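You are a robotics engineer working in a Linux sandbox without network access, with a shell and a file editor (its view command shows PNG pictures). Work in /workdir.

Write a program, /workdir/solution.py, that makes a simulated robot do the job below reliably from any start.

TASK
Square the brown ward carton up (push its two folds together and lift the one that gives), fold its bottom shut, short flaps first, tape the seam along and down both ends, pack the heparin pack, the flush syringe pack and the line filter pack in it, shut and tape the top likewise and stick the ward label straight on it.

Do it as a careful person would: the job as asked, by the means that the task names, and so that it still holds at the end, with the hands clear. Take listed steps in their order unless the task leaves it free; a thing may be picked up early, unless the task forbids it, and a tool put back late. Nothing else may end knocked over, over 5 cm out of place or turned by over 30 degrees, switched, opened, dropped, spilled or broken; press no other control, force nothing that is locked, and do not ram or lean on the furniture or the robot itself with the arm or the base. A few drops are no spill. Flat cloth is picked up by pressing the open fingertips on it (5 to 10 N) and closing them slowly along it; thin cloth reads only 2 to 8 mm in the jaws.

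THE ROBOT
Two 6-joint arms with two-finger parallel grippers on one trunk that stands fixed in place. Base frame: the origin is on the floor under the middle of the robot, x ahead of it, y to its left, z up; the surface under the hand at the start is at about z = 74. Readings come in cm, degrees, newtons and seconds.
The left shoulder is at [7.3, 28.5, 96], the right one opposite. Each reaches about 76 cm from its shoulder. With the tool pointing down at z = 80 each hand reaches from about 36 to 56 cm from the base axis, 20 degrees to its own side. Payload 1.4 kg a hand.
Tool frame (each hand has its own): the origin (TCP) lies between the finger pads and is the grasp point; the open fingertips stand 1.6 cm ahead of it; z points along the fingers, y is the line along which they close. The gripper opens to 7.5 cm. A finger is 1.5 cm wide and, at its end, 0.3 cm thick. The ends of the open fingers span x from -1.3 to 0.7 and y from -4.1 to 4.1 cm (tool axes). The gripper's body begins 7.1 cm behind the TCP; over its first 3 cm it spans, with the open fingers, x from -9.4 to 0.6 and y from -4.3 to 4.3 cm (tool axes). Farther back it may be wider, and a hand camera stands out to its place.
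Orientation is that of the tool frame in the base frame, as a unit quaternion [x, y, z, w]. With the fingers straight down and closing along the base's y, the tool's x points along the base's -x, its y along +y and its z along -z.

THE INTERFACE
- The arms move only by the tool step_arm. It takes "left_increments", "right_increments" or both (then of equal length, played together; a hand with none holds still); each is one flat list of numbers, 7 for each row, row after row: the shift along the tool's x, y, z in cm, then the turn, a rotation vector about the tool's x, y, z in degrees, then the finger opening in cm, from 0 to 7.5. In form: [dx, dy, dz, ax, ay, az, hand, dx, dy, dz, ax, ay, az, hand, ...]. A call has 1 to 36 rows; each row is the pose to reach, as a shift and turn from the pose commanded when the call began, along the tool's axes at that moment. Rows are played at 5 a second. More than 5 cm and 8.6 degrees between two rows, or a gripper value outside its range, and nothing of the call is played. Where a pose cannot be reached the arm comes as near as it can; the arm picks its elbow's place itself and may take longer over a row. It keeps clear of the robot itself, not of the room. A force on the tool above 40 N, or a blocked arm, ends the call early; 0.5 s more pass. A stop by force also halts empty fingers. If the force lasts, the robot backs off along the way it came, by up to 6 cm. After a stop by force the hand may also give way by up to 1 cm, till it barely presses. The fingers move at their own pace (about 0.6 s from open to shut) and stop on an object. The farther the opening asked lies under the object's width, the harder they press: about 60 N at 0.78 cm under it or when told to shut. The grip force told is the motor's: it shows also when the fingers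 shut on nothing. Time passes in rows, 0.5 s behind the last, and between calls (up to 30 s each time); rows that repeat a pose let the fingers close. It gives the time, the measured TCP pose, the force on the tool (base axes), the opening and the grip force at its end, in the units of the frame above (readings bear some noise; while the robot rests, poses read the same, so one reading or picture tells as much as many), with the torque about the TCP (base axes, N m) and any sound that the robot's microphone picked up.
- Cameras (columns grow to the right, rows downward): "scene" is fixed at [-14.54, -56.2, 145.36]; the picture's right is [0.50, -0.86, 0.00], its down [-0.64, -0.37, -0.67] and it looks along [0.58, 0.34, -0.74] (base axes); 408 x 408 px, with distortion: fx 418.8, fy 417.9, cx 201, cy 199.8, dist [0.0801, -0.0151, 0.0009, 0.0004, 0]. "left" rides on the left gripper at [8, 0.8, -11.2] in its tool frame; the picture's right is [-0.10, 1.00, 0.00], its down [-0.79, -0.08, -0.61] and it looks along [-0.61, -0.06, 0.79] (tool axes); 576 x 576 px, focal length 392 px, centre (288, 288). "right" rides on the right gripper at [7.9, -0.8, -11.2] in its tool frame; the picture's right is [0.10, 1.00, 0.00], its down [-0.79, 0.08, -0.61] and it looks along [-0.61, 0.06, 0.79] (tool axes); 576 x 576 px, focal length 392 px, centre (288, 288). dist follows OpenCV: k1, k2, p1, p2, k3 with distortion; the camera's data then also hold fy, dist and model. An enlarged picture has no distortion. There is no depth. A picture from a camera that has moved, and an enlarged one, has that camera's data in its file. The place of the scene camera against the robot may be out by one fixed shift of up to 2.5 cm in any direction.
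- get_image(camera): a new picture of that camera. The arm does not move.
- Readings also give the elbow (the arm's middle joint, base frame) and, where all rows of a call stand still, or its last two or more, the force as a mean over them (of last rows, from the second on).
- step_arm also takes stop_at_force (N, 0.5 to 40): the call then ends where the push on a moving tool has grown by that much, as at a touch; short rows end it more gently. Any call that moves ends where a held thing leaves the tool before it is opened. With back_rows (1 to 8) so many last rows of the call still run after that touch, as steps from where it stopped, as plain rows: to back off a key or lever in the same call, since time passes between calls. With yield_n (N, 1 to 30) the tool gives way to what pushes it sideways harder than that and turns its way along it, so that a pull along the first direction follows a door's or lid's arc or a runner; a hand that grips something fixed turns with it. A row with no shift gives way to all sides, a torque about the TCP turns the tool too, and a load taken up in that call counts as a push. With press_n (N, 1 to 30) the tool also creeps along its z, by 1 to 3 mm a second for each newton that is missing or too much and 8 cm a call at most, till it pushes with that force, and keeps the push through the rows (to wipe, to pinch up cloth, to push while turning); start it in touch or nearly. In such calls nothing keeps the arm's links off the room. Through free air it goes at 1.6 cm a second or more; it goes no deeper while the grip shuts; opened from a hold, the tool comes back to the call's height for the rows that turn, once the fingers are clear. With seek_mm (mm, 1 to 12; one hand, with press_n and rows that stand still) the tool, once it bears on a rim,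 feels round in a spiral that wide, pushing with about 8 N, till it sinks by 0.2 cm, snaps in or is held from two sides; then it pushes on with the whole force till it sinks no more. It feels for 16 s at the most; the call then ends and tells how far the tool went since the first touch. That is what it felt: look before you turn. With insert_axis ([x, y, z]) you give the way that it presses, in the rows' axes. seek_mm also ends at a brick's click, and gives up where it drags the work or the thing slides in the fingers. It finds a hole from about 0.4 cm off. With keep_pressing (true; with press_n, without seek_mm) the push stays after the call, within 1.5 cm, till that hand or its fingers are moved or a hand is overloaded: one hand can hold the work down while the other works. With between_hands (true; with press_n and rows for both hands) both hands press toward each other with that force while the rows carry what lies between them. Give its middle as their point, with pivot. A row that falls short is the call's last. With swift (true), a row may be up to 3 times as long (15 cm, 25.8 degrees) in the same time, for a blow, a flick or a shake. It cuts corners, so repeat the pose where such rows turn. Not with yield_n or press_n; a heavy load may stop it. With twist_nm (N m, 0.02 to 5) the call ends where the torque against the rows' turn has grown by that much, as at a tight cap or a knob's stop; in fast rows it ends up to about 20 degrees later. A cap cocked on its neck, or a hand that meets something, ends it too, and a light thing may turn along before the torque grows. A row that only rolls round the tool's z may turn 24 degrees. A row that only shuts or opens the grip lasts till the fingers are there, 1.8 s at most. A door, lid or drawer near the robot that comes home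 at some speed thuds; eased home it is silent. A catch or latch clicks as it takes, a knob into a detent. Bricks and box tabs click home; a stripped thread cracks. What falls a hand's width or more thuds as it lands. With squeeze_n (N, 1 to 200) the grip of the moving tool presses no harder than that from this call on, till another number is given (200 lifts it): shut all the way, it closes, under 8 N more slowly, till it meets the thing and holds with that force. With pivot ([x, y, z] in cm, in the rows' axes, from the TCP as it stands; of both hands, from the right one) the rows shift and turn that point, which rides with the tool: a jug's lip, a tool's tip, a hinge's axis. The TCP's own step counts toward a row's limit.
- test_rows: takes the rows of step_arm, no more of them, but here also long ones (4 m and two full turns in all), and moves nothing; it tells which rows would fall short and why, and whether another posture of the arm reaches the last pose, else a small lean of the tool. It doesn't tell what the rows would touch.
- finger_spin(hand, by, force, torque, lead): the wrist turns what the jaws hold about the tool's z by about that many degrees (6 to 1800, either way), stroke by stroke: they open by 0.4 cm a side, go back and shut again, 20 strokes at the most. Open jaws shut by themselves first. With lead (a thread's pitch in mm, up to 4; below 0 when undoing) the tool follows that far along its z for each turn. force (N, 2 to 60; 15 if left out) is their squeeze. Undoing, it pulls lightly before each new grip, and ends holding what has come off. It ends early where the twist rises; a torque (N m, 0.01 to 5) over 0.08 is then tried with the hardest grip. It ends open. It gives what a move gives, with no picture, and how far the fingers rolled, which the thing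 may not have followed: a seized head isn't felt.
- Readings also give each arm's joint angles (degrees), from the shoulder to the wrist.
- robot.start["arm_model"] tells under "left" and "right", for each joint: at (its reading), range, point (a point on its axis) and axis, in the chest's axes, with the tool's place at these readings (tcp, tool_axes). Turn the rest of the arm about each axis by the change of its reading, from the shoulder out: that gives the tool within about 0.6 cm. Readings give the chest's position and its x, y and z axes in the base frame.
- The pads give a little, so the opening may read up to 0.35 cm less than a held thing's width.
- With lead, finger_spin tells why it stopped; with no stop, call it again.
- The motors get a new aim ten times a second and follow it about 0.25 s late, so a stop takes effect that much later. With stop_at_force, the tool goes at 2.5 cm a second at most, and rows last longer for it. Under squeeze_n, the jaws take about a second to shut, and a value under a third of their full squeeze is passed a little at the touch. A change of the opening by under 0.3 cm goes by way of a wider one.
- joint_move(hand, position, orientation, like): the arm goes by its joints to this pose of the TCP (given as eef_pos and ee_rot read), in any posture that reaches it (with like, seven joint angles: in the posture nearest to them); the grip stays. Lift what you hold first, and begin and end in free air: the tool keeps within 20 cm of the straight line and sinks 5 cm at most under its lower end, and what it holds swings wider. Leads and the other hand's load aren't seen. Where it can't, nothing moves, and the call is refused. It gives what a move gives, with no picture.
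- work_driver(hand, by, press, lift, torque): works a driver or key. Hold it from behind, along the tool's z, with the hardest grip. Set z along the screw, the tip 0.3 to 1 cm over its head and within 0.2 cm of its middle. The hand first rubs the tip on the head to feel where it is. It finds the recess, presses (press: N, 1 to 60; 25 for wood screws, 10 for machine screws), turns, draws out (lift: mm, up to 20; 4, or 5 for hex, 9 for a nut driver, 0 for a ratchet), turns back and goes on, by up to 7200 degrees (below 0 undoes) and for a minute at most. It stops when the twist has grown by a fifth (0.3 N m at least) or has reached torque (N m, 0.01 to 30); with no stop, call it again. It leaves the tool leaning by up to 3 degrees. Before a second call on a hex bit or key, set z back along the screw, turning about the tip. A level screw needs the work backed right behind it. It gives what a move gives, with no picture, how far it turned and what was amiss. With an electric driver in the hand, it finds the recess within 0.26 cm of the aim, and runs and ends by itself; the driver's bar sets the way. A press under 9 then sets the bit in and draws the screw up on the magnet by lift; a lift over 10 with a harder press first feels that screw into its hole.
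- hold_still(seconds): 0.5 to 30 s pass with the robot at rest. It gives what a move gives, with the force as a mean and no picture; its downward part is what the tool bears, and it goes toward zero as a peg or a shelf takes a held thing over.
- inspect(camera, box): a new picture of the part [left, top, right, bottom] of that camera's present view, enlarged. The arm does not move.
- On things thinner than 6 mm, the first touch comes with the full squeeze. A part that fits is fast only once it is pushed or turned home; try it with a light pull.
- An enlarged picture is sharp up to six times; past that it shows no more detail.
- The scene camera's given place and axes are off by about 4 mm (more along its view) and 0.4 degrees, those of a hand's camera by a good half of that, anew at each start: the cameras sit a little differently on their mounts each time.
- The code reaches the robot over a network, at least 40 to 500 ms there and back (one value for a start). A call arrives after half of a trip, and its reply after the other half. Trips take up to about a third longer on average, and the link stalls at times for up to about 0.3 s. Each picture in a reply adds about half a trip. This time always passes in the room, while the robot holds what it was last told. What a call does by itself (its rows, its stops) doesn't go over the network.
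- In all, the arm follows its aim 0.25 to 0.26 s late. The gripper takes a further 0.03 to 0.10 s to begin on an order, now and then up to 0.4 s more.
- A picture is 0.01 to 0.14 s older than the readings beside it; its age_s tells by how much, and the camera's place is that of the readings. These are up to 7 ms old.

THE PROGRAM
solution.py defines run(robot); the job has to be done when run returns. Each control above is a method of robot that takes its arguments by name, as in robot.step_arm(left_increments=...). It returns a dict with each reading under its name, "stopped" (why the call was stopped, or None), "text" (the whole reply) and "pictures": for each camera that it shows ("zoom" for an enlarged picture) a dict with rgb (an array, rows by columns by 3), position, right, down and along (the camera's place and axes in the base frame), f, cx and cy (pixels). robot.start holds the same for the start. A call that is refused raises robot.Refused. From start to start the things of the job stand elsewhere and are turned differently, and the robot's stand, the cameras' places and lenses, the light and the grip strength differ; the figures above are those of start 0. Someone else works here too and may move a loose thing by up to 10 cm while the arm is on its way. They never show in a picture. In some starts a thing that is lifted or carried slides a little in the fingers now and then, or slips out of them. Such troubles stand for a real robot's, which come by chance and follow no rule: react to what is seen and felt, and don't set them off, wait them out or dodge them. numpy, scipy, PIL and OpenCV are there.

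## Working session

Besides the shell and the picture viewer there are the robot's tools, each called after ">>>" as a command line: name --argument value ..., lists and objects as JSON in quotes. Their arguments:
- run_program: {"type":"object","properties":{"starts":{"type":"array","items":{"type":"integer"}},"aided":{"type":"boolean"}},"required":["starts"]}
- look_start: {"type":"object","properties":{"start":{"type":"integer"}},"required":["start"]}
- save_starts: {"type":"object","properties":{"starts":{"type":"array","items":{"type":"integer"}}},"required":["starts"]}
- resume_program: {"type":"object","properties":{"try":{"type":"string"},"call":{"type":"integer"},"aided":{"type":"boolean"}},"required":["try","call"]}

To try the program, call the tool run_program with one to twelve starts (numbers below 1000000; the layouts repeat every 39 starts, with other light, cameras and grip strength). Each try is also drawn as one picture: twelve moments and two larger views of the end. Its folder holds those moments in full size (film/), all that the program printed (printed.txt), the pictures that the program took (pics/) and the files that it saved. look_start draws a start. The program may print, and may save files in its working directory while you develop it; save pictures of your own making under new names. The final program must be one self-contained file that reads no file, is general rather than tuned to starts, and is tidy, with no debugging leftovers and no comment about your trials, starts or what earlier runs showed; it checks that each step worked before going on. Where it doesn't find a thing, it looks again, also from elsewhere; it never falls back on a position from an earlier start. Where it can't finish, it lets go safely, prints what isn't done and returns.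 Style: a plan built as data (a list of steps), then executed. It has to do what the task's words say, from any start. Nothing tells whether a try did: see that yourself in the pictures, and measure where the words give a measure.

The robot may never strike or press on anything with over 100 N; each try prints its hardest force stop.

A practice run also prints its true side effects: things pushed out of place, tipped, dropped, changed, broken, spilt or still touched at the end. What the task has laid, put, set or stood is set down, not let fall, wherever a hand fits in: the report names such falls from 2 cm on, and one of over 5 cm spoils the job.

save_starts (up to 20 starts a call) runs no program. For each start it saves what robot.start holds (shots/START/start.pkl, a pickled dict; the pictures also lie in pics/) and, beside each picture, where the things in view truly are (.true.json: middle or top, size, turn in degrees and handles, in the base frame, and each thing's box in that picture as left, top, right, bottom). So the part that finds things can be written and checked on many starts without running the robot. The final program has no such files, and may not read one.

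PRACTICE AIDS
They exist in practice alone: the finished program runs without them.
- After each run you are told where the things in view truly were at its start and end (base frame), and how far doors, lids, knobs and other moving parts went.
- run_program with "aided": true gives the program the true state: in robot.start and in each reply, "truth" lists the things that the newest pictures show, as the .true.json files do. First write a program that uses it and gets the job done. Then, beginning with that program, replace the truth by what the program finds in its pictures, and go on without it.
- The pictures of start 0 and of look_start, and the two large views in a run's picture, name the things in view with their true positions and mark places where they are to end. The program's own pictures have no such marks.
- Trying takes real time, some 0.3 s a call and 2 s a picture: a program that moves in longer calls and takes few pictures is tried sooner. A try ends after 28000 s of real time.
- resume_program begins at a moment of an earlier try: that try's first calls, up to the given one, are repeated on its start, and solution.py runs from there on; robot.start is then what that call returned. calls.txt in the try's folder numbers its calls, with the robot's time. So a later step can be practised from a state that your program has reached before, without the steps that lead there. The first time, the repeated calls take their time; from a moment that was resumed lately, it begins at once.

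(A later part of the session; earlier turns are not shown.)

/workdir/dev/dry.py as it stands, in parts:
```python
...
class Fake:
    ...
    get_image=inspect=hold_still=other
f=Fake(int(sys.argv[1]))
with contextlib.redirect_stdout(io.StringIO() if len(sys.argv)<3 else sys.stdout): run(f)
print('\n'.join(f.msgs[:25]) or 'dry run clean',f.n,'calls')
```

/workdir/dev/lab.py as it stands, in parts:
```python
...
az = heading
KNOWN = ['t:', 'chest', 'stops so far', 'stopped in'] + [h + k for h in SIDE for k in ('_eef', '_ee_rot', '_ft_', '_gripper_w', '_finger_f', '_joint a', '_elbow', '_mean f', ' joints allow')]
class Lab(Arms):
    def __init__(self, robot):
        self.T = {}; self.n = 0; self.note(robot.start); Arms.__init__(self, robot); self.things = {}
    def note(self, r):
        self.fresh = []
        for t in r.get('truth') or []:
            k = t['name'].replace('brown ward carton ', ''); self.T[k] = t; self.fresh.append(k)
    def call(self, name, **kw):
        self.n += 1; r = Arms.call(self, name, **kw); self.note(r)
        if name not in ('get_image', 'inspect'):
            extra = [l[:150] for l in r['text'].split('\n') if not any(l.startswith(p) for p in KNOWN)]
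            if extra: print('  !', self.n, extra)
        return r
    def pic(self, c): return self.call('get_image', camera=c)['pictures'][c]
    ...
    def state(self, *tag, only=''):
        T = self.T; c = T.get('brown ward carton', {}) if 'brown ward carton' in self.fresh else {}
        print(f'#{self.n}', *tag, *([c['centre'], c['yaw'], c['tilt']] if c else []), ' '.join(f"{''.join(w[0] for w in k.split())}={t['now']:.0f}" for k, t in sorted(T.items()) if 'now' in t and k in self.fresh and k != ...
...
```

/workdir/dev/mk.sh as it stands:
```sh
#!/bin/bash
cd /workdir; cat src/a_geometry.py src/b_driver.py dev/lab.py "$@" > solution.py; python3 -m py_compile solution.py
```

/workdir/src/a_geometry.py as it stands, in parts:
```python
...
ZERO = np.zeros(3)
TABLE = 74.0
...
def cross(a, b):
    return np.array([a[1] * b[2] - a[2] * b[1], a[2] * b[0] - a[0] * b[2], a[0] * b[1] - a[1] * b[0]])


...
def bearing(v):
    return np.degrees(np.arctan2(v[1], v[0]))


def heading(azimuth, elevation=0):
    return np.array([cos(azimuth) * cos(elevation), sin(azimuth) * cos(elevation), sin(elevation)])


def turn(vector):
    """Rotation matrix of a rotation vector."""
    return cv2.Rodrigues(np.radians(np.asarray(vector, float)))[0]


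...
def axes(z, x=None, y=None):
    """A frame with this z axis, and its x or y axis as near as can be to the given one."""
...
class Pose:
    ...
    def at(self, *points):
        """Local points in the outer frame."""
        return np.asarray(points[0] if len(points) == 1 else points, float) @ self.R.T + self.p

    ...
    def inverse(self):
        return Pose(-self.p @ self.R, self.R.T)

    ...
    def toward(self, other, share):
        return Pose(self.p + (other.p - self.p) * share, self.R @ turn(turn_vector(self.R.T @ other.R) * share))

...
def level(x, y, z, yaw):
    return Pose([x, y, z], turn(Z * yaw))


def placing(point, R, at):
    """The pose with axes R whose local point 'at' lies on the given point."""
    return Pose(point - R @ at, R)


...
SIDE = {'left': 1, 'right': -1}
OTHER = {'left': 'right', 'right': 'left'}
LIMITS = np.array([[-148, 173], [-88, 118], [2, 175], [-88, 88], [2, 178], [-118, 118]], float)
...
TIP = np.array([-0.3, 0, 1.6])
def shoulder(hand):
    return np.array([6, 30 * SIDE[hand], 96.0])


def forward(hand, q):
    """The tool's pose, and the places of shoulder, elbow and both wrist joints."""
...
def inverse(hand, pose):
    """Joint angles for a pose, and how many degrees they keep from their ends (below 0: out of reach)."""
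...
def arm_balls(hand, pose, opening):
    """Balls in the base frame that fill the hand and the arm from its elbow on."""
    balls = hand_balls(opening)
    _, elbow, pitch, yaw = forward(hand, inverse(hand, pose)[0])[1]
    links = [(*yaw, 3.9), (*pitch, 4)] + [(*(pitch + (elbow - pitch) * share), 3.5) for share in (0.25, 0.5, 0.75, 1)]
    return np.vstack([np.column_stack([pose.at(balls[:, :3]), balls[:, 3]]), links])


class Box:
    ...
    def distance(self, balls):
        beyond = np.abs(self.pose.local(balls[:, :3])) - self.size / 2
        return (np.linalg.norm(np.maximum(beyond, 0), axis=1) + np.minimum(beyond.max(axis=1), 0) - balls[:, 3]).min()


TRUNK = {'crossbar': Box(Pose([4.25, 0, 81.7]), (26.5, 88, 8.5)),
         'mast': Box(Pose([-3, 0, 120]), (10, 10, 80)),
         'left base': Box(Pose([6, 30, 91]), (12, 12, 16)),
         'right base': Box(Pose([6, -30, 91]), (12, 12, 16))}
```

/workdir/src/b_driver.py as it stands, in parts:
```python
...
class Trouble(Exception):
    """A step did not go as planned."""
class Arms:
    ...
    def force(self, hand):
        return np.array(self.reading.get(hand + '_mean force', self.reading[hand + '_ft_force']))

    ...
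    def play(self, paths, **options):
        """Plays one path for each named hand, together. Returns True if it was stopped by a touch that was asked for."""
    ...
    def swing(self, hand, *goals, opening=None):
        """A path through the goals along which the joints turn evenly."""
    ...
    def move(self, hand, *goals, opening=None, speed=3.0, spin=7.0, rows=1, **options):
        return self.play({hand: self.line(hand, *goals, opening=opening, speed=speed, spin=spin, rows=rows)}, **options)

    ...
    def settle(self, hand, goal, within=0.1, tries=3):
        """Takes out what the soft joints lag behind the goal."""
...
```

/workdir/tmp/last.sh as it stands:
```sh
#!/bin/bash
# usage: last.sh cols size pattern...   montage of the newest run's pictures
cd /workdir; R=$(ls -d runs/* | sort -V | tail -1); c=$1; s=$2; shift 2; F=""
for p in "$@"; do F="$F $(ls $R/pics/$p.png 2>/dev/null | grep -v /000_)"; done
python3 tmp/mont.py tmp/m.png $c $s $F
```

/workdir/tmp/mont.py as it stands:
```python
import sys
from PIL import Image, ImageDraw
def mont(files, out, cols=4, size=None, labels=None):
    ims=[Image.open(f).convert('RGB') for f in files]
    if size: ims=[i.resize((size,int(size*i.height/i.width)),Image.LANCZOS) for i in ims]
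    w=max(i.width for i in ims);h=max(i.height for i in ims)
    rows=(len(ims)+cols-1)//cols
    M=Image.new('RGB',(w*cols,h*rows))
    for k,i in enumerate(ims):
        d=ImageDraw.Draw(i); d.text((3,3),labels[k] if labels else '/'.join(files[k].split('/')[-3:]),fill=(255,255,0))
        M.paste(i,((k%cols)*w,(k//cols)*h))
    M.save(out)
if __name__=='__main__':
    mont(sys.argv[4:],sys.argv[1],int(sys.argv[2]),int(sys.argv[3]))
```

>>> run_program --starts '[22]' --aided true

```text
start 22: the program ran to its end; ended at 77 s after 48 calls; force stops 0; side effects: wc box left bottom is still touched; picture: runs/029_start22/film.png
truly, at the start (base frame, cm): brown ward carton middle [51.3, -27.7, 74.2], turned -133.0 degrees; heparin pack middle [60.4, -4.8, 76.1], turned -135.0 degrees; brown ward carton inside top [47.9, -24.5, 81.8], turned -133.0 degrees; flush syringe pack middle [67.6, -9.9, 75.8], turned -116.0 degrees; line filter pack middle [73.7, -28.7, 76.0], turned 63.0 degrees; ward label middle [79.2, -13.8, 81.5], turned -128.0 degrees; brown ward carton back bottom flap middle [34.4, -32.4, 75.1], turned to 0.0 degrees (shut 90.0, open 0.0); brown ward carton back wall middle [41.1, -38.7, 75.1], turned to 178.0 degrees (shut 90.0, open 0.0); brown ward carton front bottom flap middle [44.6, -21.5, 74.2], turned to 0.0 degrees (shut 90.0, open 0.0); brown ward carton left bottom flap middle [47.3, -19.2, 74.8], turned to 0.0 degrees (shut 90.0, open 0.0); red tape gun middle [26.2, -54.9, 76.9], turned -41.0 degrees; brown ward carton back top flap middle [47.7, -44.9, 75.1], turned to 0.0 degrees (shut 90.0, open 0.0); brown ward carton left wall middle [53.7, -25.2, 74.8], turned to 2.0 degrees (shut 90.0, open 0.0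); brown ward carton front top flap middle [58.0, -34.0, 74.2], turned to 0.0 degrees (shut 90.0, open 0.0); brown ward carton left top flap middle [60.1, -31.1, 74.8], turned to 0.0 degrees (shut 90.0, open 0.0)
truly, at the end (base frame, cm): brown ward carton middle [40.9, -20.2, 81.0], turned -153.0 degrees; heparin pack middle [60.4, -4.8, 76.1], turned -135.0 degrees; brown ward carton inside top [36.3, -17.9, 88.4], turned -153.0 degrees; flush syringe pack middle [67.6, -9.9, 75.8], turned -116.0 degrees; line filter pack middle [73.7, -28.7, 76.0], turned 63.0 degrees; ward label middle [79.2, -13.8, 81.5], turned -128.0 degrees; brown ward carton left bottom flap middle [45.2, -8.8, 93.4], turned to -7.0 degrees (shut 90.0, open 0.0); brown ward carton back bottom flap middle [34.2, -14.6, 96.6], turned to 0.0 degrees (shut 90.0, open 0.0); brown ward carton left wall middle [48.9, -16.7, 92.7], turned to 100.4 degrees (shut 90.0, open 0.0); brown ward carton back top flap middle [42.8, -30.6, 95.5], turned to -0.1 degrees (shut 90.0, open 0.0); brown ward carton back wall middle [38.5, -22.6, 96.0], turned to 79.6 degrees (shut 90.0, open 0.0); brown ward carton right top flap middle [34.6, -33.8, 83.8], turned to 0.5 degrees (shut 90.0, open 0.0); brown ward carton right wall middle [30.5, -26.1, 84.3], turned to 100.4 degrees (shut 90.0, open 0.0); brown ward carton left top flap middle [53.1, -24.4, 92.2], turned to -0.7 degrees (shut 90.0, open 0.0); brown ward carton right bottom flap middle [26.3, -18.4, 84.8], turned to -0.0 degrees (shut 90.0, open 0.0); brown ward carton front top flap middle [45.2, -28.3, 80.5], turned to 1.2 degrees (shut 90.0, open 0.0)
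truly, parts that move: brown ward carton back bottom flap turns from 90 (shut) to 0 (open) degrees: 0 at the start, 0 to 0 on the way, 0 at the end; brown ward carton back wall turns from 90 (shut) to 0 (open) degrees: 178 at the start, 64.1 to 178 on the way, 79.6 at the end; brown ward carton front bottom flap turns from 90 (shut) to 0 (open) degrees: 0 at the start, -0.1 to 0 on the way, 0 at the end; brown ward carton left bottom flap turns from 90 (shut) to 0 (open) degrees: 0 at the start, -25.2 to 0 on the way, -7 at the end; brown ward carton back top flap turns from 90 (shut) to 0 (open) degrees: 0 at the start, -0.1 to 0 on the way, -0.1 at the end; brown ward carton left wall turns from 90 (shut) to 0 (open) degrees: 2 at the start, 2 to 115.9 on the way, 100.4 at the end; brown ward carton front top flap turns from 90 (shut) to 0 (open) degrees: 0 at the start, 0 to 1.2 on the way, 1.2 at the end; brown ward carton left top flap turns from 90 (shut) to 0 (open) degrees: 0 at the start, -0.8 to 0 on the way, -0.7 at the end
74.17815333256075 [-6.8  6.6 12.4]
#10 [ 1.09 -0.87 -0.05] [-8.   6.5  8.3] [51.4, -27.7, 74.2] -133.0 0 lw=2
#12 8 [-3.6  3.   1.4] [51.4, -27.7, 74.2] -133.0 0 lw=2
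#14 20 [-3.8  5.3 -0.7] [51.4, -27.8, 74.2] -134.0 0 lbf=-5 lw=2
#16 35 [-3.6  5.8 -1.2] [51.8, -27.9, 74.2] -135.0 0 lbf=-6 lw=2
#18 48 [-3.6  7.7 -0.5] [52.5, -28.2, 74.2] -139.0 0 lbf=-6 lw=2
#21 pinched 0.81 lbf=-13 lw=2
#24 up ftf=1 lbf=-22 ltf=-1 lw=2
#27 air [0.17, 0.05, 0.0] [50.3, -13.8, 94.4] -145.0 29 ftf=1 lbf=-8 ltf=-1 lw=7
[53.5, -12.3, 95.6] [54.33 -9.45 99.64] [38.6, -23.2, 96.1] [ 42.44 -23.62  99.64]
#32 20 [0.29, -0.02, -0.09] [ 1.2 -0.1  1.2] [48.2, -14.2, 92.3] -145.0 30 lbf=-5 ltf=-1 lw=12 rw=12
#34 45 [0.33, -0.07, -0.03] [0.3 0.2 1.5] [43.9, -15.4, 88.2] -153.0 22 lbf=-3 ltf=-1 lw=39 rw=39
#36 70 [0.33, -0.1, -0.07] [ 0.4 -0.3  0.4] [39.7, -18.9, 84.9] -157.0 9 ftf=1 lbf=-3 ltf=-1 lw=70 rw=70
#38 90 [0.38, -0.12, -0.11] [1.3 0.9 1.1] [36.5, -22.6, 83.9] -157.0 4 ftf=1 lbf=-2 ltf=-1 lw=95 rw=95
#40 110 [0.31, -0.09, -0.06] [ 0.7  0.1 -0.4] [35.0, -27.2, 85.0] -149.0 10 ftf=1 lbf=-3 ltf=-1 lw=116 rw=116
#46 relaxed ftf=1 lbf=-7 ltf=-1 lw=100 rw=100
#48 15 s ftf=1 lbf=-7 ltf=-1 lw=100 rw=100
```

```bash
cd /workdir; tmp/last.sh 7 260 '*'
```

```text
(no output)
```

View /workdir/tmp/m.png

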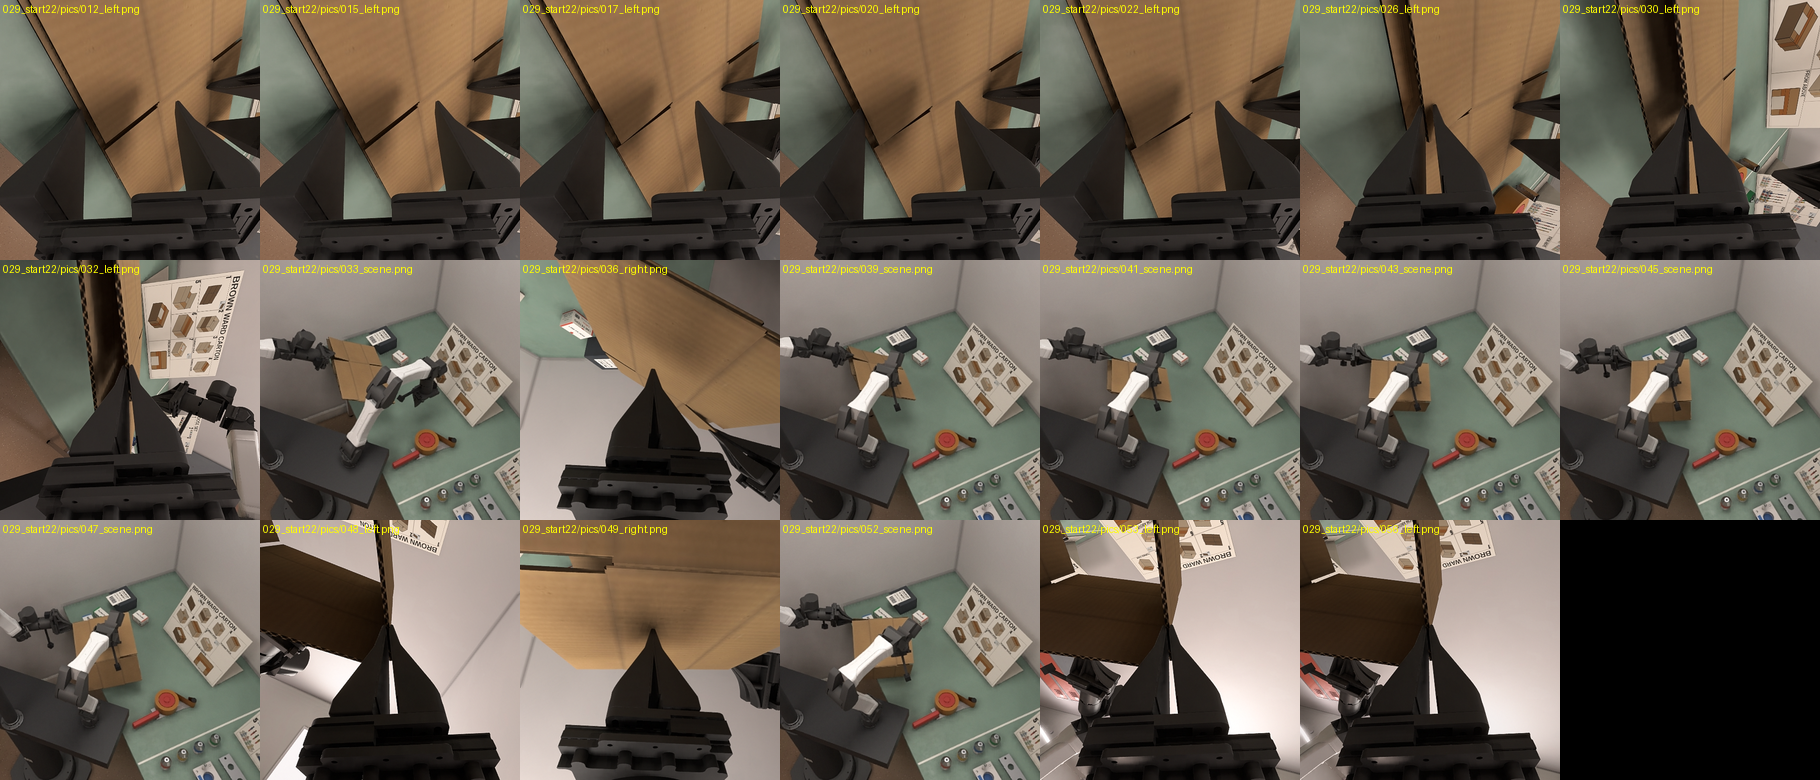

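```bash
cd /workdir; cat > src/c_room.py <<'E'


# ---------------------------------------------------------------- keeping clear of things

def pointing(azimuth, pitch, roll=0):
    """Tool axes for fingers that point this far below the horizon; without roll the camera hangs under them."""
    return axes(heading(azimuth, -pitch), x=heading(azimuth, -pitch - 90)) @ turn(Z * roll)


def radial(hand, point):
    return bearing(point - shoulder(hand))


def between(one, other):
    return (np.linalg.norm(one[:, None, :3] - other[None, :, :3], axis=2) - one[:, None, 3] - other[None, :, 3]).min()


class Mover(Arms):
    """Chooses postures and ways that keep clear of the boxes in self.things."""

    def __init__(self, robot):
        super().__init__(robot)
        self.things = {}
        self.load = {hand: np.zeros((0, 4)) for hand in SIDE}

    def balls(self, hand, pose, opening):
        load = self.load[hand]
        return np.vstack([arm_balls(hand, pose, opening), np.column_stack([pose.at(load[:, :3]), load[:, 3]])])

    def room(self, hand, poses, opening=None, skip=(), other=None, floor=-99):
        """The least clearance (cm) of the arm at these poses, and what limits it. Five degrees of a joint count as 1 cm."""
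        opening = self.opening[hand] if opening is None else opening
        least = min((inverse(hand, pose)[1] / 5, 'reach') for pose in poses)
        if least[0] <= floor:
            return least
        boxes = {name: box for name, box in {**TRUNK, **self.things}.items() if not any(word in name for word in skip)}
        if other is None:
            other = self.balls(OTHER[hand], self.command[OTHER[hand]], self.opening[OTHER[hand]])
        for pose in poses:
            balls = self.balls(hand, pose, opening)
            gaps = [(box.distance(balls), name) for name, box in boxes.items()]
            if 'table' not in skip:
                gaps.append(((balls[:, 2] - balls[:, 3]).min() - TABLE, 'table'))
            if 'arm' not in skip:
                gaps.append((between(balls, other) - 2, 'arm'))
            least = min(least, *gaps)
            if least[0] <= floor:
                break
        return least

    def choose(self, hand, choices, poses, enough=2.5, **options):
        """Of (cost, choice) pairs the choice whose poses have the most room for their cost."""
        best, score = None, -np.inf
        for cost, choice in sorted(choices, key=lambda pair: pair[0]):
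            if enough - cost <= score:
                break
            room, limit = self.room(hand, poses(choice), floor=score + cost, **options)
            if min(room, enough) - cost > score:
                best, score = (choice, room, limit), min(room, enough) - cost
        return best

    def route(self, hand, goal, opening=None, skip=()):
        """A path to the goal that keeps clear of everything."""
        start = self.command[hand]
        wide = max(self.opening[hand], self.opening[hand] if opening is None else opening)
        want = min(2.5, self.room(hand, [start, goal], wide, skip)[0] - 0.3)

        def raised(pose, up, back):
            return pose + (Z * up - pose.R[:, 2] * back)

        lifts = [(0, 0), (5, 0), (0, 6), (6, 6), (12, 0), (12, 8), (20, 6)]
        ways = [(sum(a) + sum(b), [raised(p, *lift) for p, lift in ((start, a), (goal, b)) if any(lift)]) for a in lifts for b in lifts]
        ways = [way for _, way in sorted(ways, key=lambda pair: pair[0])]
        middle = (inverse(hand, start)[0] + inverse(hand, goal)[0]) / 2
        spread = np.random.default_rng(0).normal(size=(150, 6)) * [20, 25, 25, 25, 20, 30]
        for k, q in enumerate(np.clip(middle + spread, LIMITS[:, 0] + 15, LIMITS[:, 1] - 15)):
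            way = ways[k % 25]
            ways.append(way[:1] + [forward(hand, q)[0]] + way[1:])
        best, score = None, -np.inf
        for way in ways:
            if way and self.room(hand, way, wide, skip, floor=max(score, 0))[0] <= max(score, 0):
                continue
            path = self.swing(hand, *way, goal, opening=opening)
            room = self.room(hand, [pose for pose, _ in path], wide, skip, floor=score)[0]
            if room > score:
                best, score = path, room
            if room >= want:
                break
        if score < min(want, 0.5):
            raise Trouble('no free way for the %s hand' % hand)
        return best

    def travel(self, hand, goal, opening=None, skip=()):
        self.play({hand: self.route(hand, goal, opening, skip)})
E
sed -i 's#src/b_driver.py dev/lab.py#src/b_driver.py src/c_room.py dev/lab.py#' dev/mk.sh
sed -i 's/^class Lab(Arms)/class Lab(Mover)/; s/Arms.__init__(self, robot); self.things = {}/Mover.__init__(self, robot)/' dev/lab.py
cat > dev/s3.py <<'E'
SP=11.5; SK=8
def trial(b):
    b.opening['left']=0; b.opening['right']=0
    FL=Pose([15-SP,5.3,0],turn(X*25)); GR=FL@Pose([0,6,0],axes(az(-90-SK),x=X))
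    W0=placing(np.array([44,-6,104.]),turn(Z*50)@turn(X*10),GR.p)
    b.move('left',(W0@Pose(ZERO,turn(Y*103)))@GR,spin=5); b.pic('scene'); b.state('over')
    b.move('left',(W0@Pose(ZERO,turn(Y*70)))@GR,spin=5); b.move('right',b.command['right']+Z*4-W0.R[:,0]*8); b.pic('scene'); b.state('relaxed')
    b.travel('right',Pose([25,-48,100],pointing(-30,70)))
    e1=az(120); e2=cross(Z,e1); C=np.array([44,-24,74.])
    W=Pose(C+11*e1-7.5*e2+Z*12.6,np.column_stack([e2,Z,e1]))
    GR=Pose([15-SP,5.3,0],turn(X*26))@Pose([0,6.8,0],axes(az(-90-SK),x=X))
    print(inverse('left',W@GR),inverse('left',W@GR+Z*4))
    b.move('left',W@GR+(Z*4+e1*4),speed=2,spin=5); b.pic('scene'); b.pic('left'); b.state('hang',b.T['left wall']['centre'],W.at(7.5,0,0))
    b.move('left',W@GR+Z*1,speed=1); b.pic('scene'); b.state('low',b.T['left wall']['centre'],b.force('left'))
    b.move('left',W@GR-Z*.5,speed=1); b.pic('scene'); b.state('down',b.T['left wall']['centre'],b.force('left'))
    for o in (1,1.6,2.5,4): b.move('left',b.command['left'],opening=o,rows=2)
    b.move('left',b.command['left']@Pose(-Z*6)); b.pic('scene'); b.pic('left'); b.pic('right'); b.state('free')
    for k,t in b.T.items():
        if 'wall' in k or 'flap' in k: print(k,t['centre'],t['pivot'],t['axis'])
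E
dev/mk.sh dev/s3.py; sed -n 36,41p runs/029_start22/calls.txt
```

```text
36 50.9 s get_image
37 52.8 s step_arm
38 53.0 s get_image
39 54.8 s step_arm
40 55.1 s get_image
41 55.5 s get_image
```

>>> resume_program --try "029_start22" --call 38 --aided true

```text
start 22: the program ran to its end; ended at 78 s after 21 calls; force stops 0; side effects: none; picture: runs/030_start22/film.png
truly, at the start (base frame, cm): brown ward carton middle [51.3, -27.7, 74.2], turned -133.0 degrees; heparin pack middle [60.4, -4.8, 76.1], turned -135.0 degrees; brown ward carton inside top [47.9, -24.5, 81.8], turned -133.0 degrees; flush syringe pack middle [67.6, -9.9, 75.8], turned -116.0 degrees; line filter pack middle [73.7, -28.7, 76.0], turned 63.0 degrees; ward label middle [79.2, -13.8, 81.5], turned -128.0 degrees; brown ward carton back bottom flap middle [34.4, -32.4, 75.1], turned to 0.0 degrees (shut 90.0, open 0.0); brown ward carton back wall middle [41.1, -38.7, 75.1], turned to 178.0 degrees (shut 90.0, open 0.0); brown ward carton front bottom flap middle [44.6, -21.5, 74.2], turned to 0.0 degrees (shut 90.0, open 0.0); brown ward carton left bottom flap middle [47.3, -19.2, 74.8], turned to 0.0 degrees (shut 90.0, open 0.0); red tape gun middle [26.2, -54.9, 76.9], turned -41.0 degrees; brown ward carton back top flap middle [47.7, -44.9, 75.1], turned to 0.0 degrees (shut 90.0, open 0.0); brown ward carton left wall middle [53.7, -25.2, 74.8], turned to 2.0 degrees (shut 90.0, open 0.0); brown ward carton front top flap middle [58.0, -34.0, 74.2], turned to 0.0 degrees (shut 90.0, open 0.0); brown ward carton left top flap middle [60.1, -31.1, 74.8], turned to 0.0 degrees (shut 90.0, open 0.0)
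truly, at the end (base frame, cm): brown ward carton middle [41.9, -24.8, 86.9], turned -33.0 degrees; heparin pack middle [60.4, -4.8, 76.1], turned -135.0 degrees; brown ward carton inside top [46.0, -18.3, 91.6], turned -33.0 degrees; flush syringe pack middle [67.6, -9.9, 75.8], turned -116.0 degrees; line filter pack middle [73.7, -28.7, 76.0], turned 63.0 degrees; ward label middle [79.2, -13.8, 81.5], turned -128.0 degrees; brown ward carton left bottom flap middle [38.3, -13.6, 95.5], turned to -14.3 degrees (shut 90.0, open 0.0); brown ward carton left wall middle [38.8, -14.4, 86.9], turned to 66.6 degrees (shut 90.0, open 0.0); brown ward carton front bottom flap middle [41.9, -24.8, 96.0], turned to 0.0 degrees (shut 90.0, open 0.0); brown ward carton back bottom flap middle [54.5, -16.1, 96.0], turned to -0.0 degrees (shut 90.0, open 0.0); red tape gun middle [26.2, -54.9, 76.9], turned -41.0 degrees; brown ward carton back wall middle [54.5, -16.1, 86.9], turned to 113.4 degrees (shut 90.0, open 0.0); brown ward carton left top flap middle [38.8, -14.3, 78.2], turned to -0.9 degrees (shut 90.0, open 0.0); brown ward carton right bottom flap middle [57.6, -26.5, 95.6], turned to 0.0 degrees (shut 90.0, open 0.0); brown ward carton front top flap middle [41.9, -24.8, 77.8], turned to 1.1 degrees (shut 90.0, open 0.0); brown ward carton right wall middle [57.6, -26.5, 86.9], turned to 66.6 degrees (shut 90.0, open 0.0)
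truly, parts that move: brown ward carton back bottom flap turns from 90 (shut) to 0 (open) degrees: 0 at the start, 0 to 0 on the way, -0 at the end; brown ward carton back wall turns from 90 (shut) to 0 (open) degrees: 178 at the start, 65 to 178 on the way, 113.4 at the end; brown ward carton front bottom flap turns from 90 (shut) to 0 (open) degrees: 0 at the start, -0.1 to 0 on the way, 0 at the end; brown ward carton left bottom flap turns from 90 (shut) to 0 (open) degrees: 0 at the start, -33.9 to 0 on the way, -14.3 at the end; brown ward carton back top flap turns from 90 (shut) to 0 (open) degrees: 0 at the start, -0.3 to 0 on the way, -0.2 at the end; brown ward carton left wall turns from 90 (shut) to 0 (open) degrees: 2 at the start, 2 to 115 on the way, 66.6 at the end; brown ward carton front top flap turns from 90 (shut) to 0 (open) degrees: 0 at the start, 0 to 10 on the way, 1.1 at the end; brown ward carton left top flap turns from 90 (shut) to 0 (open) degrees: 0 at the start, -0.9 to 0 on the way, -0.9 at the end
#2 over [35.9, -26.2, 84.9] -152.0 14 ftf=1 lbf=-2 ltf=-1 lw=115 rtf=1 rw=115
#5 relaxed [42.1, -19.7, 82.2] -153.0 24 lbf=-7 ltf=-1 lw=98 rtf=1 rw=98
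(array([44.9 , 35.73, 62.29, 54.88, 91.22, 76.46]), np.float64(33.11972598180364)) (array([44.9 , 38.26, 48.87, 65.78, 91.22, 76.46]), np.float64(19.2189659502925))
#9 hang [38.7, -11.6, 89.7] [ 38.5  -14.47  86.6 ] [40.8, -22.7, 90.9] -39.0 84 lbf=-16 ltf=-1 lw=71 rw=71
#11 low [40.6, -15.2, 87.8] [-0.9  2.9  3. ] [43.1, -26.3, 87.8] -37.0 83 ftf=5 lbf=-26 ltf=-1 lw=71
#13 down [41.0, -16.5, 87.6] [1.3 0.3 6.6] [43.8, -27.5, 86.7] -36.0 82 ftf=10 lbf=-34 ltf=-1 lw=71
#21 free [41.9, -24.8, 86.9] -33.0 90 ftf=1 lbf=-14 ltf=-1 lw=67 rw=67
back wall [54.5, -16.1, 86.9] [63.7, -22.2, 86.9] [0.0, 0.0, 1.0]
left bottom flap [38.3, -13.6, 95.5] [38.8, -14.4, 91.8] [0.83, 0.56, 0.0]
back top flap [54.5, -16.1, 77.8] [54.5, -16.1, 81.6] [-0.84, 0.54, 0.0]
back bottom flap [54.5, -16.1, 96.0] [54.5, -16.1, 92.2] [0.84, -0.54, 0.0]
right wall [57.6, -26.5, 86.9] [51.3, -30.6, 86.9] [0.0, 0.0, 1.0]
right top flap [35.5, -33.5, 84.6] [33.6, -30.1, 84.8] [-0.21, -0.18, 0.96]
left wall [38.8, -14.4, 86.9] [45.1, -10.3, 86.9] [0.0, 0.0, 1.0]
right bottom flap [57.6, -26.5, 95.6] [57.6, -26.5, 91.8] [-0.83, -0.56, 0.0]
left top flap [38.8, -14.3, 78.2] [38.8, -14.4, 82.0] [-0.83, -0.56, 0.0]
front bottom flap [41.9, -24.8, 96.0] [41.9, -24.8, 92.2] [-0.84, 0.54, 0.0]
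front top flap [41.9, -24.8, 77.8] [41.9, -24.8, 81.6] [0.84, -0.54, 0.0]
```

```bash
cd /workdir; tmp/last.sh 5 330 '*'
```

```text
(no output)
```

View /workdir/tmp/m.png

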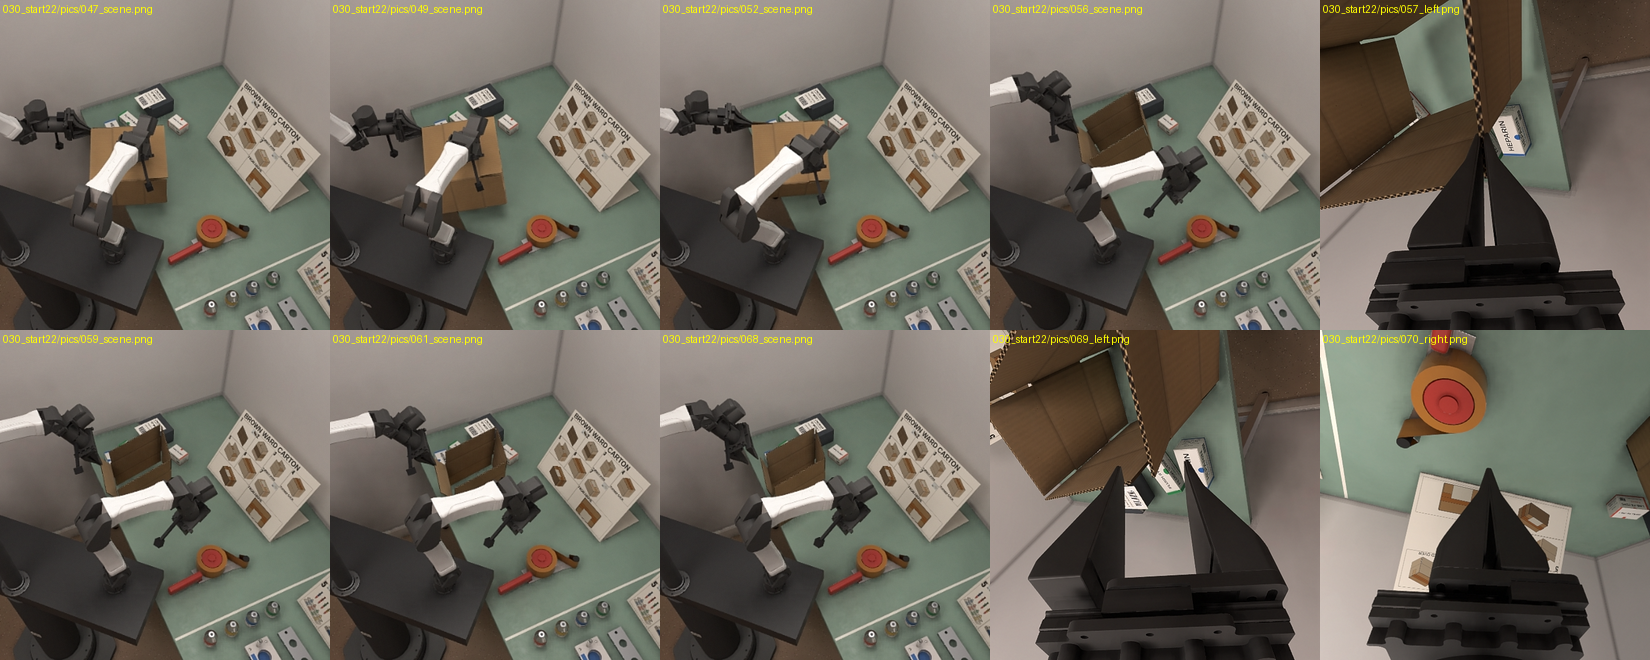

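```bash
cd /workdir; cat > dev/s4.py <<'E'
SP=11.5; SK=8
def trial(b):
    b.opening['left']=0; b.opening['right']=0
    FL=Pose([15-SP,5.3,0],turn(X*25)); GR0=FL@Pose([0,6,0],axes(az(-90-SK),x=X))
    W0=placing(np.array([44,-6,104.]),turn(Z*50)@turn(X*10),GR0.p)
    GR=Pose([15-SP,5.3,0],turn(X*3))@Pose([0,6.6,0],axes(az(-90-SK),x=X))
    W1=b.command['left']@GR.inverse()@Pose(ZERO,turn(Y*-95)); r0=b.command['right']
    e1=az(130); e2=cross(Z,e1); C=np.array([42,-16,80.])
    HANG=Pose(C+11*e1-7.5*e2+Z*12.6,np.column_stack([e2,Z,e1]))@Pose([15-SP,5.3,0],turn(X*26))@Pose([0,6.8,0],axes(az(-90-SK),x=X))
    roll=lambda th:(W1@Pose(ZERO,turn(Y*th)))@GR
    for th,dwell in ((115,0),(115,10),(135,0),(155,0)):
        b.move('left',roll(th),spin=5)
        if dwell: b.call('hold_still',seconds=dwell)
        b.pic('scene'); b.state('over',th,b.reading['left_ft_torque'])
        b.move('left',roll(75),spin=5); b.move('right',r0+Z*6-W0.R[:,0]*16); b.pic('scene'); b.state('relaxed')
        b.move('left',roll(75).toward(HANG,.5)+Z*6,speed=2,spin=5); b.pic('scene'); b.state('half')
        b.move('left',HANG,speed=2,spin=5); b.pic('scene'); b.state('hang')
        b.move('left',roll(75).toward(HANG,.5)+Z*6,roll(60),speed=2,spin=5); b.move('right',r0+Z*3,r0)
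E
dev/mk.sh dev/s4.py
```

```text
(no output)
```

>>> resume_program --try "029_start22" --call 38 --aided true

```text
start 22: the program ran to its end; ended at 165 s after 45 calls; force stops 0; side effects: wc box left bottom is still touched; picture: runs/031_start22/film.png
truly, at the start (base frame, cm): brown ward carton middle [51.3, -27.7, 74.2], turned -133.0 degrees; heparin pack middle [60.4, -4.8, 76.1], turned -135.0 degrees; brown ward carton inside top [47.9, -24.5, 81.8], turned -133.0 degrees; flush syringe pack middle [67.6, -9.9, 75.8], turned -116.0 degrees; line filter pack middle [73.7, -28.7, 76.0], turned 63.0 degrees; ward label middle [79.2, -13.8, 81.5], turned -128.0 degrees; brown ward carton back bottom flap middle [34.4, -32.4, 75.1], turned to 0.0 degrees (shut 90.0, open 0.0); brown ward carton back wall middle [41.1, -38.7, 75.1], turned to 178.0 degrees (shut 90.0, open 0.0); brown ward carton front bottom flap middle [44.6, -21.5, 74.2], turned to 0.0 degrees (shut 90.0, open 0.0); brown ward carton left bottom flap middle [47.3, -19.2, 74.8], turned to 0.0 degrees (shut 90.0, open 0.0); red tape gun middle [26.2, -54.9, 76.9], turned -41.0 degrees; brown ward carton back top flap middle [47.7, -44.9, 75.1], turned to 0.0 degrees (shut 90.0, open 0.0); brown ward carton left wall middle [53.7, -25.2, 74.8], turned to 2.0 degrees (shut 90.0, open 0.0); brown ward carton front top flap middle [58.0, -34.0, 74.2], turned to 0.0 degrees (shut 90.0, open 0.0); brown ward carton left top flap middle [60.1, -31.1, 74.8], turned to 0.0 degrees (shut 90.0, open 0.0)
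truly, at the end (base frame, cm): heparin pack middle [60.4, -4.8, 76.1], turned -135.0 degrees; flush syringe pack middle [67.6, -9.9, 75.8], turned -116.0 degrees; line filter pack middle [73.7, -28.7, 76.0], turned 63.0 degrees; ward label middle [79.2, -13.8, 81.5], turned -128.0 degrees; brown ward carton left bottom flap middle [47.6, -8.4, 94.0], turned to -9.0 degrees (shut 90.0, open 0.0); brown ward carton back wall middle [39.5, -22.4, 93.6], turned to 86.1 degrees (shut 90.0, open 0.0); brown ward carton back top flap middle [43.6, -30.5, 93.7], turned to -0.3 degrees (shut 90.0, open 0.0); brown ward carton back bottom flap middle [35.3, -14.3, 93.6], turned to 0.0 degrees (shut 90.0, open 0.0); brown ward carton left wall middle [51.1, -16.4, 93.7], turned to 93.9 degrees (shut 90.0, open 0.0); brown ward carton right wall middle [35.0, -24.7, 80.6], turned to 93.9 degrees (shut 90.0, open 0.0); brown ward carton right top flap middle [39.1, -32.5, 80.6], turned to 0.6 degrees (shut 90.0, open 0.0); brown ward carton left top flap middle [55.2, -24.1, 93.7], turned to -0.8 degrees (shut 90.0, open 0.0); red tape gun middle [26.2, -54.9, 76.9], turned -41.0 degrees; label feeder middle [81.2, -15.4, 77.7], turned -128.0 degrees
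truly, parts that move: brown ward carton back bottom flap turns from 90 (shut) to 0 (open) degrees: 0 at the start, 0 to 0 on the way, 0 at the end; brown ward carton back wall turns from 90 (shut) to 0 (open) degrees: 178 at the start, 45 to 178 on the way, 86.1 at the end; brown ward carton front bottom flap turns from 90 (shut) to 0 (open) degrees: 0 at the start, 0 to 0 on the way, 0 at the end; brown ward carton left bottom flap turns from 90 (shut) to 0 (open) degrees: 0 at the start, -17.3 to 0 on the way, -9 at the end; brown ward carton back top flap turns from 90 (shut) to 0 (open) degrees: 0 at the start, -0.3 to 0 on the way, -0.3 at the end; brown ward carton left wall turns from 90 (shut) to 0 (open) degrees: 2 at the start, 2 to 135 on the way, 93.9 at the end; brown ward carton front top flap turns from 90 (shut) to 0 (open) degrees: 0 at the start, 0 to 1.3 on the way, 1.1 at the end; brown ward carton left top flap turns from 90 (shut) to 0 (open) degrees: 0 at the start, -0.9 to 0 on the way, -0.8 at the end
#2 over 115 [0.28, -0.11, -0.1] [33.2, -25.5, 84.9] -151.0 2 ftf=1 lbf=-3 ltf=-1 lw=112 rtf=1 rw=112
#5 relaxed [42.8, -21.1, 81.6] -152.0 23 ftf=1 lbf=-8 ltf=-1 lw=96 rtf=1 rw=96
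#7 half [39.5, -21.9, 93.7] -107.0 33 ftf=1 lbf=-13 ltf=-1 lw=93 rtf=1 rw=93
#9 hang [41.1, -18.1, 92.8] -27.0 85 ftf=1 lbf=-17 ltf=-1 lw=69 rw=69
#14 over 115 [0.27, -0.03, -0.05] [34.4, -25.9, 84.9] -146.0 4 ftf=1 lbf=-7 ltf=-1 lw=113 rtf=1 rw=113
#17 relaxed [43.4, -20.9, 80.6] -151.0 29 ftf=1 lbf=-8 ltf=-1 lw=102 rtf=1 rw=102
#19 half [38.4, -21.8, 92.2] -111.0 30 ftf=1 lbf=-13 ltf=-1 lw=101 rtf=1 rw=101
#21 hang [40.0, -19.4, 92.5] -35.0 83 ftf=1 lbf=-17 ltf=-1 lw=77 rw=77
#25 over 135 [0.28, -0.03, -0.1] [31.0, -28.3, 87.3] -144.0 7 ftf=1 lbf=-8 ltf=-1 lw=130 rtf=1 rw=130
#28 relaxed [43.8, -20.8, 80.1] -149.0 32 ftf=1 lbf=-10 ltf=-1 lw=104 rtf=1 rw=104
#30 half [38.0, -21.6, 91.4] -113.0 30 ftf=1 lbf=-13 ltf=-1 lw=104 rtf=1 rw=104
#32 hang [38.6, -20.9, 92.3] -46.0 82 ftf=1 lbf=-17 ltf=-1 lw=87 rw=87
#36 over 155 [0.63, -0.21, -0.25] [29.8, -30.7, 89.2] -133.0 25 ftf=1 lbf=-17 lw=135 rtf=1 rw=135
#39 relaxed [44.0, -20.7, 80.0] -149.0 32 ftf=1 lbf=-10 ltf=-1 lw=104 rtf=1 rw=104
#41 half [37.4, -21.3, 90.8] -114.0 31 ftf=1 lbf=-13 ltf=-1 lw=106 rtf=1 rw=106
#43 hang [37.4, -21.8, 92.1] -52.0 82 ftf=1 lbf=-17 ltf=-1 lw=93 rtf=1 rw=93
```

```bash
cd /workdir; cat >> dev/lab.py <<'E'
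def boxframe(b,end='bottom'):
    """upper rim frame from the truth: x toward the left wall"""
    T=b.T; pts=[];E1=[]
    for k,sg in (('left',1),('right',-1)):
        n=f'{k} {end} flap'
        if n in b.seen: pts.append((np.array(T[n]['pivot']),11*sg,0))
    for k,sg in (('front',1),('back',-1)):
        n=f'{k} {end} flap'
        if n in b.seen: pts.append((np.array(T[n]['pivot'])-Z*.4,0,7.5*sg*(1 if end=='bottom' else -1)))
    if len(pts)<2: print('few points',b.seen)
    r=least_squares(lambda x:np.concatenate([level(*x).at(a,c,0)-p for p,a,c in pts]),[*pts[0][0],120])
    return level(*r.x)
def look(b,*cams):
    b.seen=set()
    for c in cams or ('scene','left','right'): b.pic(c); b.seen|=set(b.fresh)
    b.fresh=list(b.seen)
def carton_things(B,short=0,long=0):
    th={'carton body':Box(B@Pose(-Z*(B.p[2]-74)/2),(22.4,15.4,B.p[2]-74+.8))}
    for name,yaw,dist,w,ang in (('near',0,11,14.4,short),('far',180,11,14.4,short),('right',90,7.5,21.6,long),('left',-90,7.5,21.6,long)):
        th[f'carton {name} flap']=Box(B@level(0,0,0,yaw)@Pose([dist,0,.2],turn(Y*-ang))@Pose(Z*3.8),(.4,w,7.6))
    return th
def others(b):
    return {k:Box(level(*t['centre'],t['yaw']),t['size']) for k,t in b.T.items() if 'size' in t and 'centre' in t and 'carton' != k[-6:] and 'leaflet' not in k}
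E
cat > dev/f1.py <<'E'
SP=11.5; SK=8
def arc(B,yaw,dist,along,r,ph):
    return (B@level(0,0,0,yaw)@Pose([dist,along,0 if dist>9 else .4],turn(Y*-ph))).at(.4,0,r)
def foldpair(b,B,spec,top,skip,dwell):
    paths={}; oth=np.array([[0,0,0,0.]])
    for h,(yaw,dist,r,als) in spec.items():
        n=-(B@level(0,0,0,yaw)).R[:,0]; ra=radial(h,B.p); ch=[]
        for a in range(-45,76,15):
          for p in range(45,86,10):
            for ro in range(-90,91,30):
              for al in als:
                R=pointing(ra+a*-SIDE[h],p,ro); lean=R[:,2]@n
                if lean>.15: ch.append((abs(lean-.45)*2+abs(ro)*.004+abs(al)*.1,(R,al,a,p,ro)))
        ps=lambda c,phs=(-20,45,90,top):[placing(arc(B,yaw,dist,c[1],r,ph),c[0],TIP) for ph in phs]
        c,room,why=b.choose(h,ch,ps,opening=0,skip=skip,other=oth,enough=1.5); print(h,c[1:],round(room,1),why)
        oth=np.vstack([arm_balls(h,p,0) for p in ps(c)[2:]])
        paths[h]=ps(c,np.arange(-24,top+1,4))
    for h in paths: b.travel(h,paths[h][0],0)
    for h in paths: b.settle(h,paths[h][0],.2,1)
    n=len(paths['left'])
    for i,j in ((0,13),(13,22),(22,n)):
        b.play({h:[(p,0) for p in paths[h][i:j]] for h in paths}); look(b,'scene'); b.state(j*4-28,b.force('left'),b.force('right'))
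    b.call('hold_still',seconds=dwell); look(b); b.state('dwelt')
    b.play({h:[(p,0) for p in paths[h][:8:-3]]+[(paths[h][9]+Z*k,0) for k in (2,4,6)] for h in paths}); look(b); b.state('off')
def trial(b):
    b.opening['left']=0; b.opening['right']=0
    b.travel('right',Pose([25,-48,100],pointing(-30,70)))
    e1=az(120); e2=cross(Z,e1); C=np.array([44,-24,74.])
    W=Pose(C+11*e1-7.5*e2+Z*12.9,np.column_stack([e2,Z,e1]))
    GR=Pose([15-SP,5.3,0],turn(X*22))@Pose([0,7,0],axes(az(-90-SK-7),x=X))
    b.move('left',W@GR+Z*3,W@GR,speed=1.5); look(b,'scene'); b.state('down',b.force('left'))
    for o in (.8,1.3,2,4): b.move('left',b.command['left'],opening=o,rows=2)
    b.move('left',b.command['left']@Pose(-Z*6)); look(b); b.state('free')
    B=boxframe(b); print(B.p,B.yaw); b.things={**others(b),**carton_things(B)}
    foldpair(b,B,{'left':(0,11,5.8,(0,)),'right':(180,11,5.8,(-2,0,2))},128,('body','near','far'),3)
    B=boxframe(b); print(B.p,B.yaw); b.things={**others(b),**carton_things(B,70)}
    foldpair(b,B,{'right':(90,7.5,5,(0,)),'left':(-90,7.5,5,(0,))},92,('carton',),5)
    B=boxframe(b); print(B.p,B.yaw)
E
dev/mk.sh dev/f1.py; python3 - <<'E'
s=open('/workdir/dev/dry.py').read()
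s=s.replace("f=Fake(int(sys.argv[1]))","f=Fake(int(sys.argv[1]))\nimport os\nif os.environ.get('PRE'): exec(os.environ['PRE'])")
open('/workdir/dev/dry.py','w').write(s)
E
time PRE="ns['boxframe']=lambda b,end=0:level(44,-24,91.8,120);f.P['left']=Pose([45,-5,103],pointing(-50,64,-80))" python3 dev/dry.py 22 v | grep -v '^#'
```

```text
[ 44.  -24.   91.8] 119.99999999999999
left (0, 15, 45, 0) 1.8 carton left flap
right (2, 60, 55, -30) 0.9 carton right flap
[ 44.  -24.   91.8] 119.99999999999999
right (0, 60, 55, 0) 4.2 reach
left (0, 30, 45, 90) -1.5 reach
[ 44.  -24.   91.8] 119.99999999999999
call 2: l reach -7.7
call 4: l reach -6.7
call 5: l reach -6.7
call 6: l reach -6.7
call 7: l reach -6.7
call 8: l reach -6.3
call 12: l reach -5.3
call 14: l reach -8.2
call 15: l row -31.1, l reach -3.9
call 17: l reach -7.9
call 19: l reach -9.2
call 25: l reach -9.2, r reach -1.1
call 29: r reach -0.2
call 30: l reach -11.6
call 31: l reach -33.5
call 32: l reach -11.6, l row -31.1
call 34: l reach -11.5
call 36: l reach -11.5
call 42: l reach -12.7 45 calls
real	0m5.234s
user	0m3.324s
sys	0m0.365s
```

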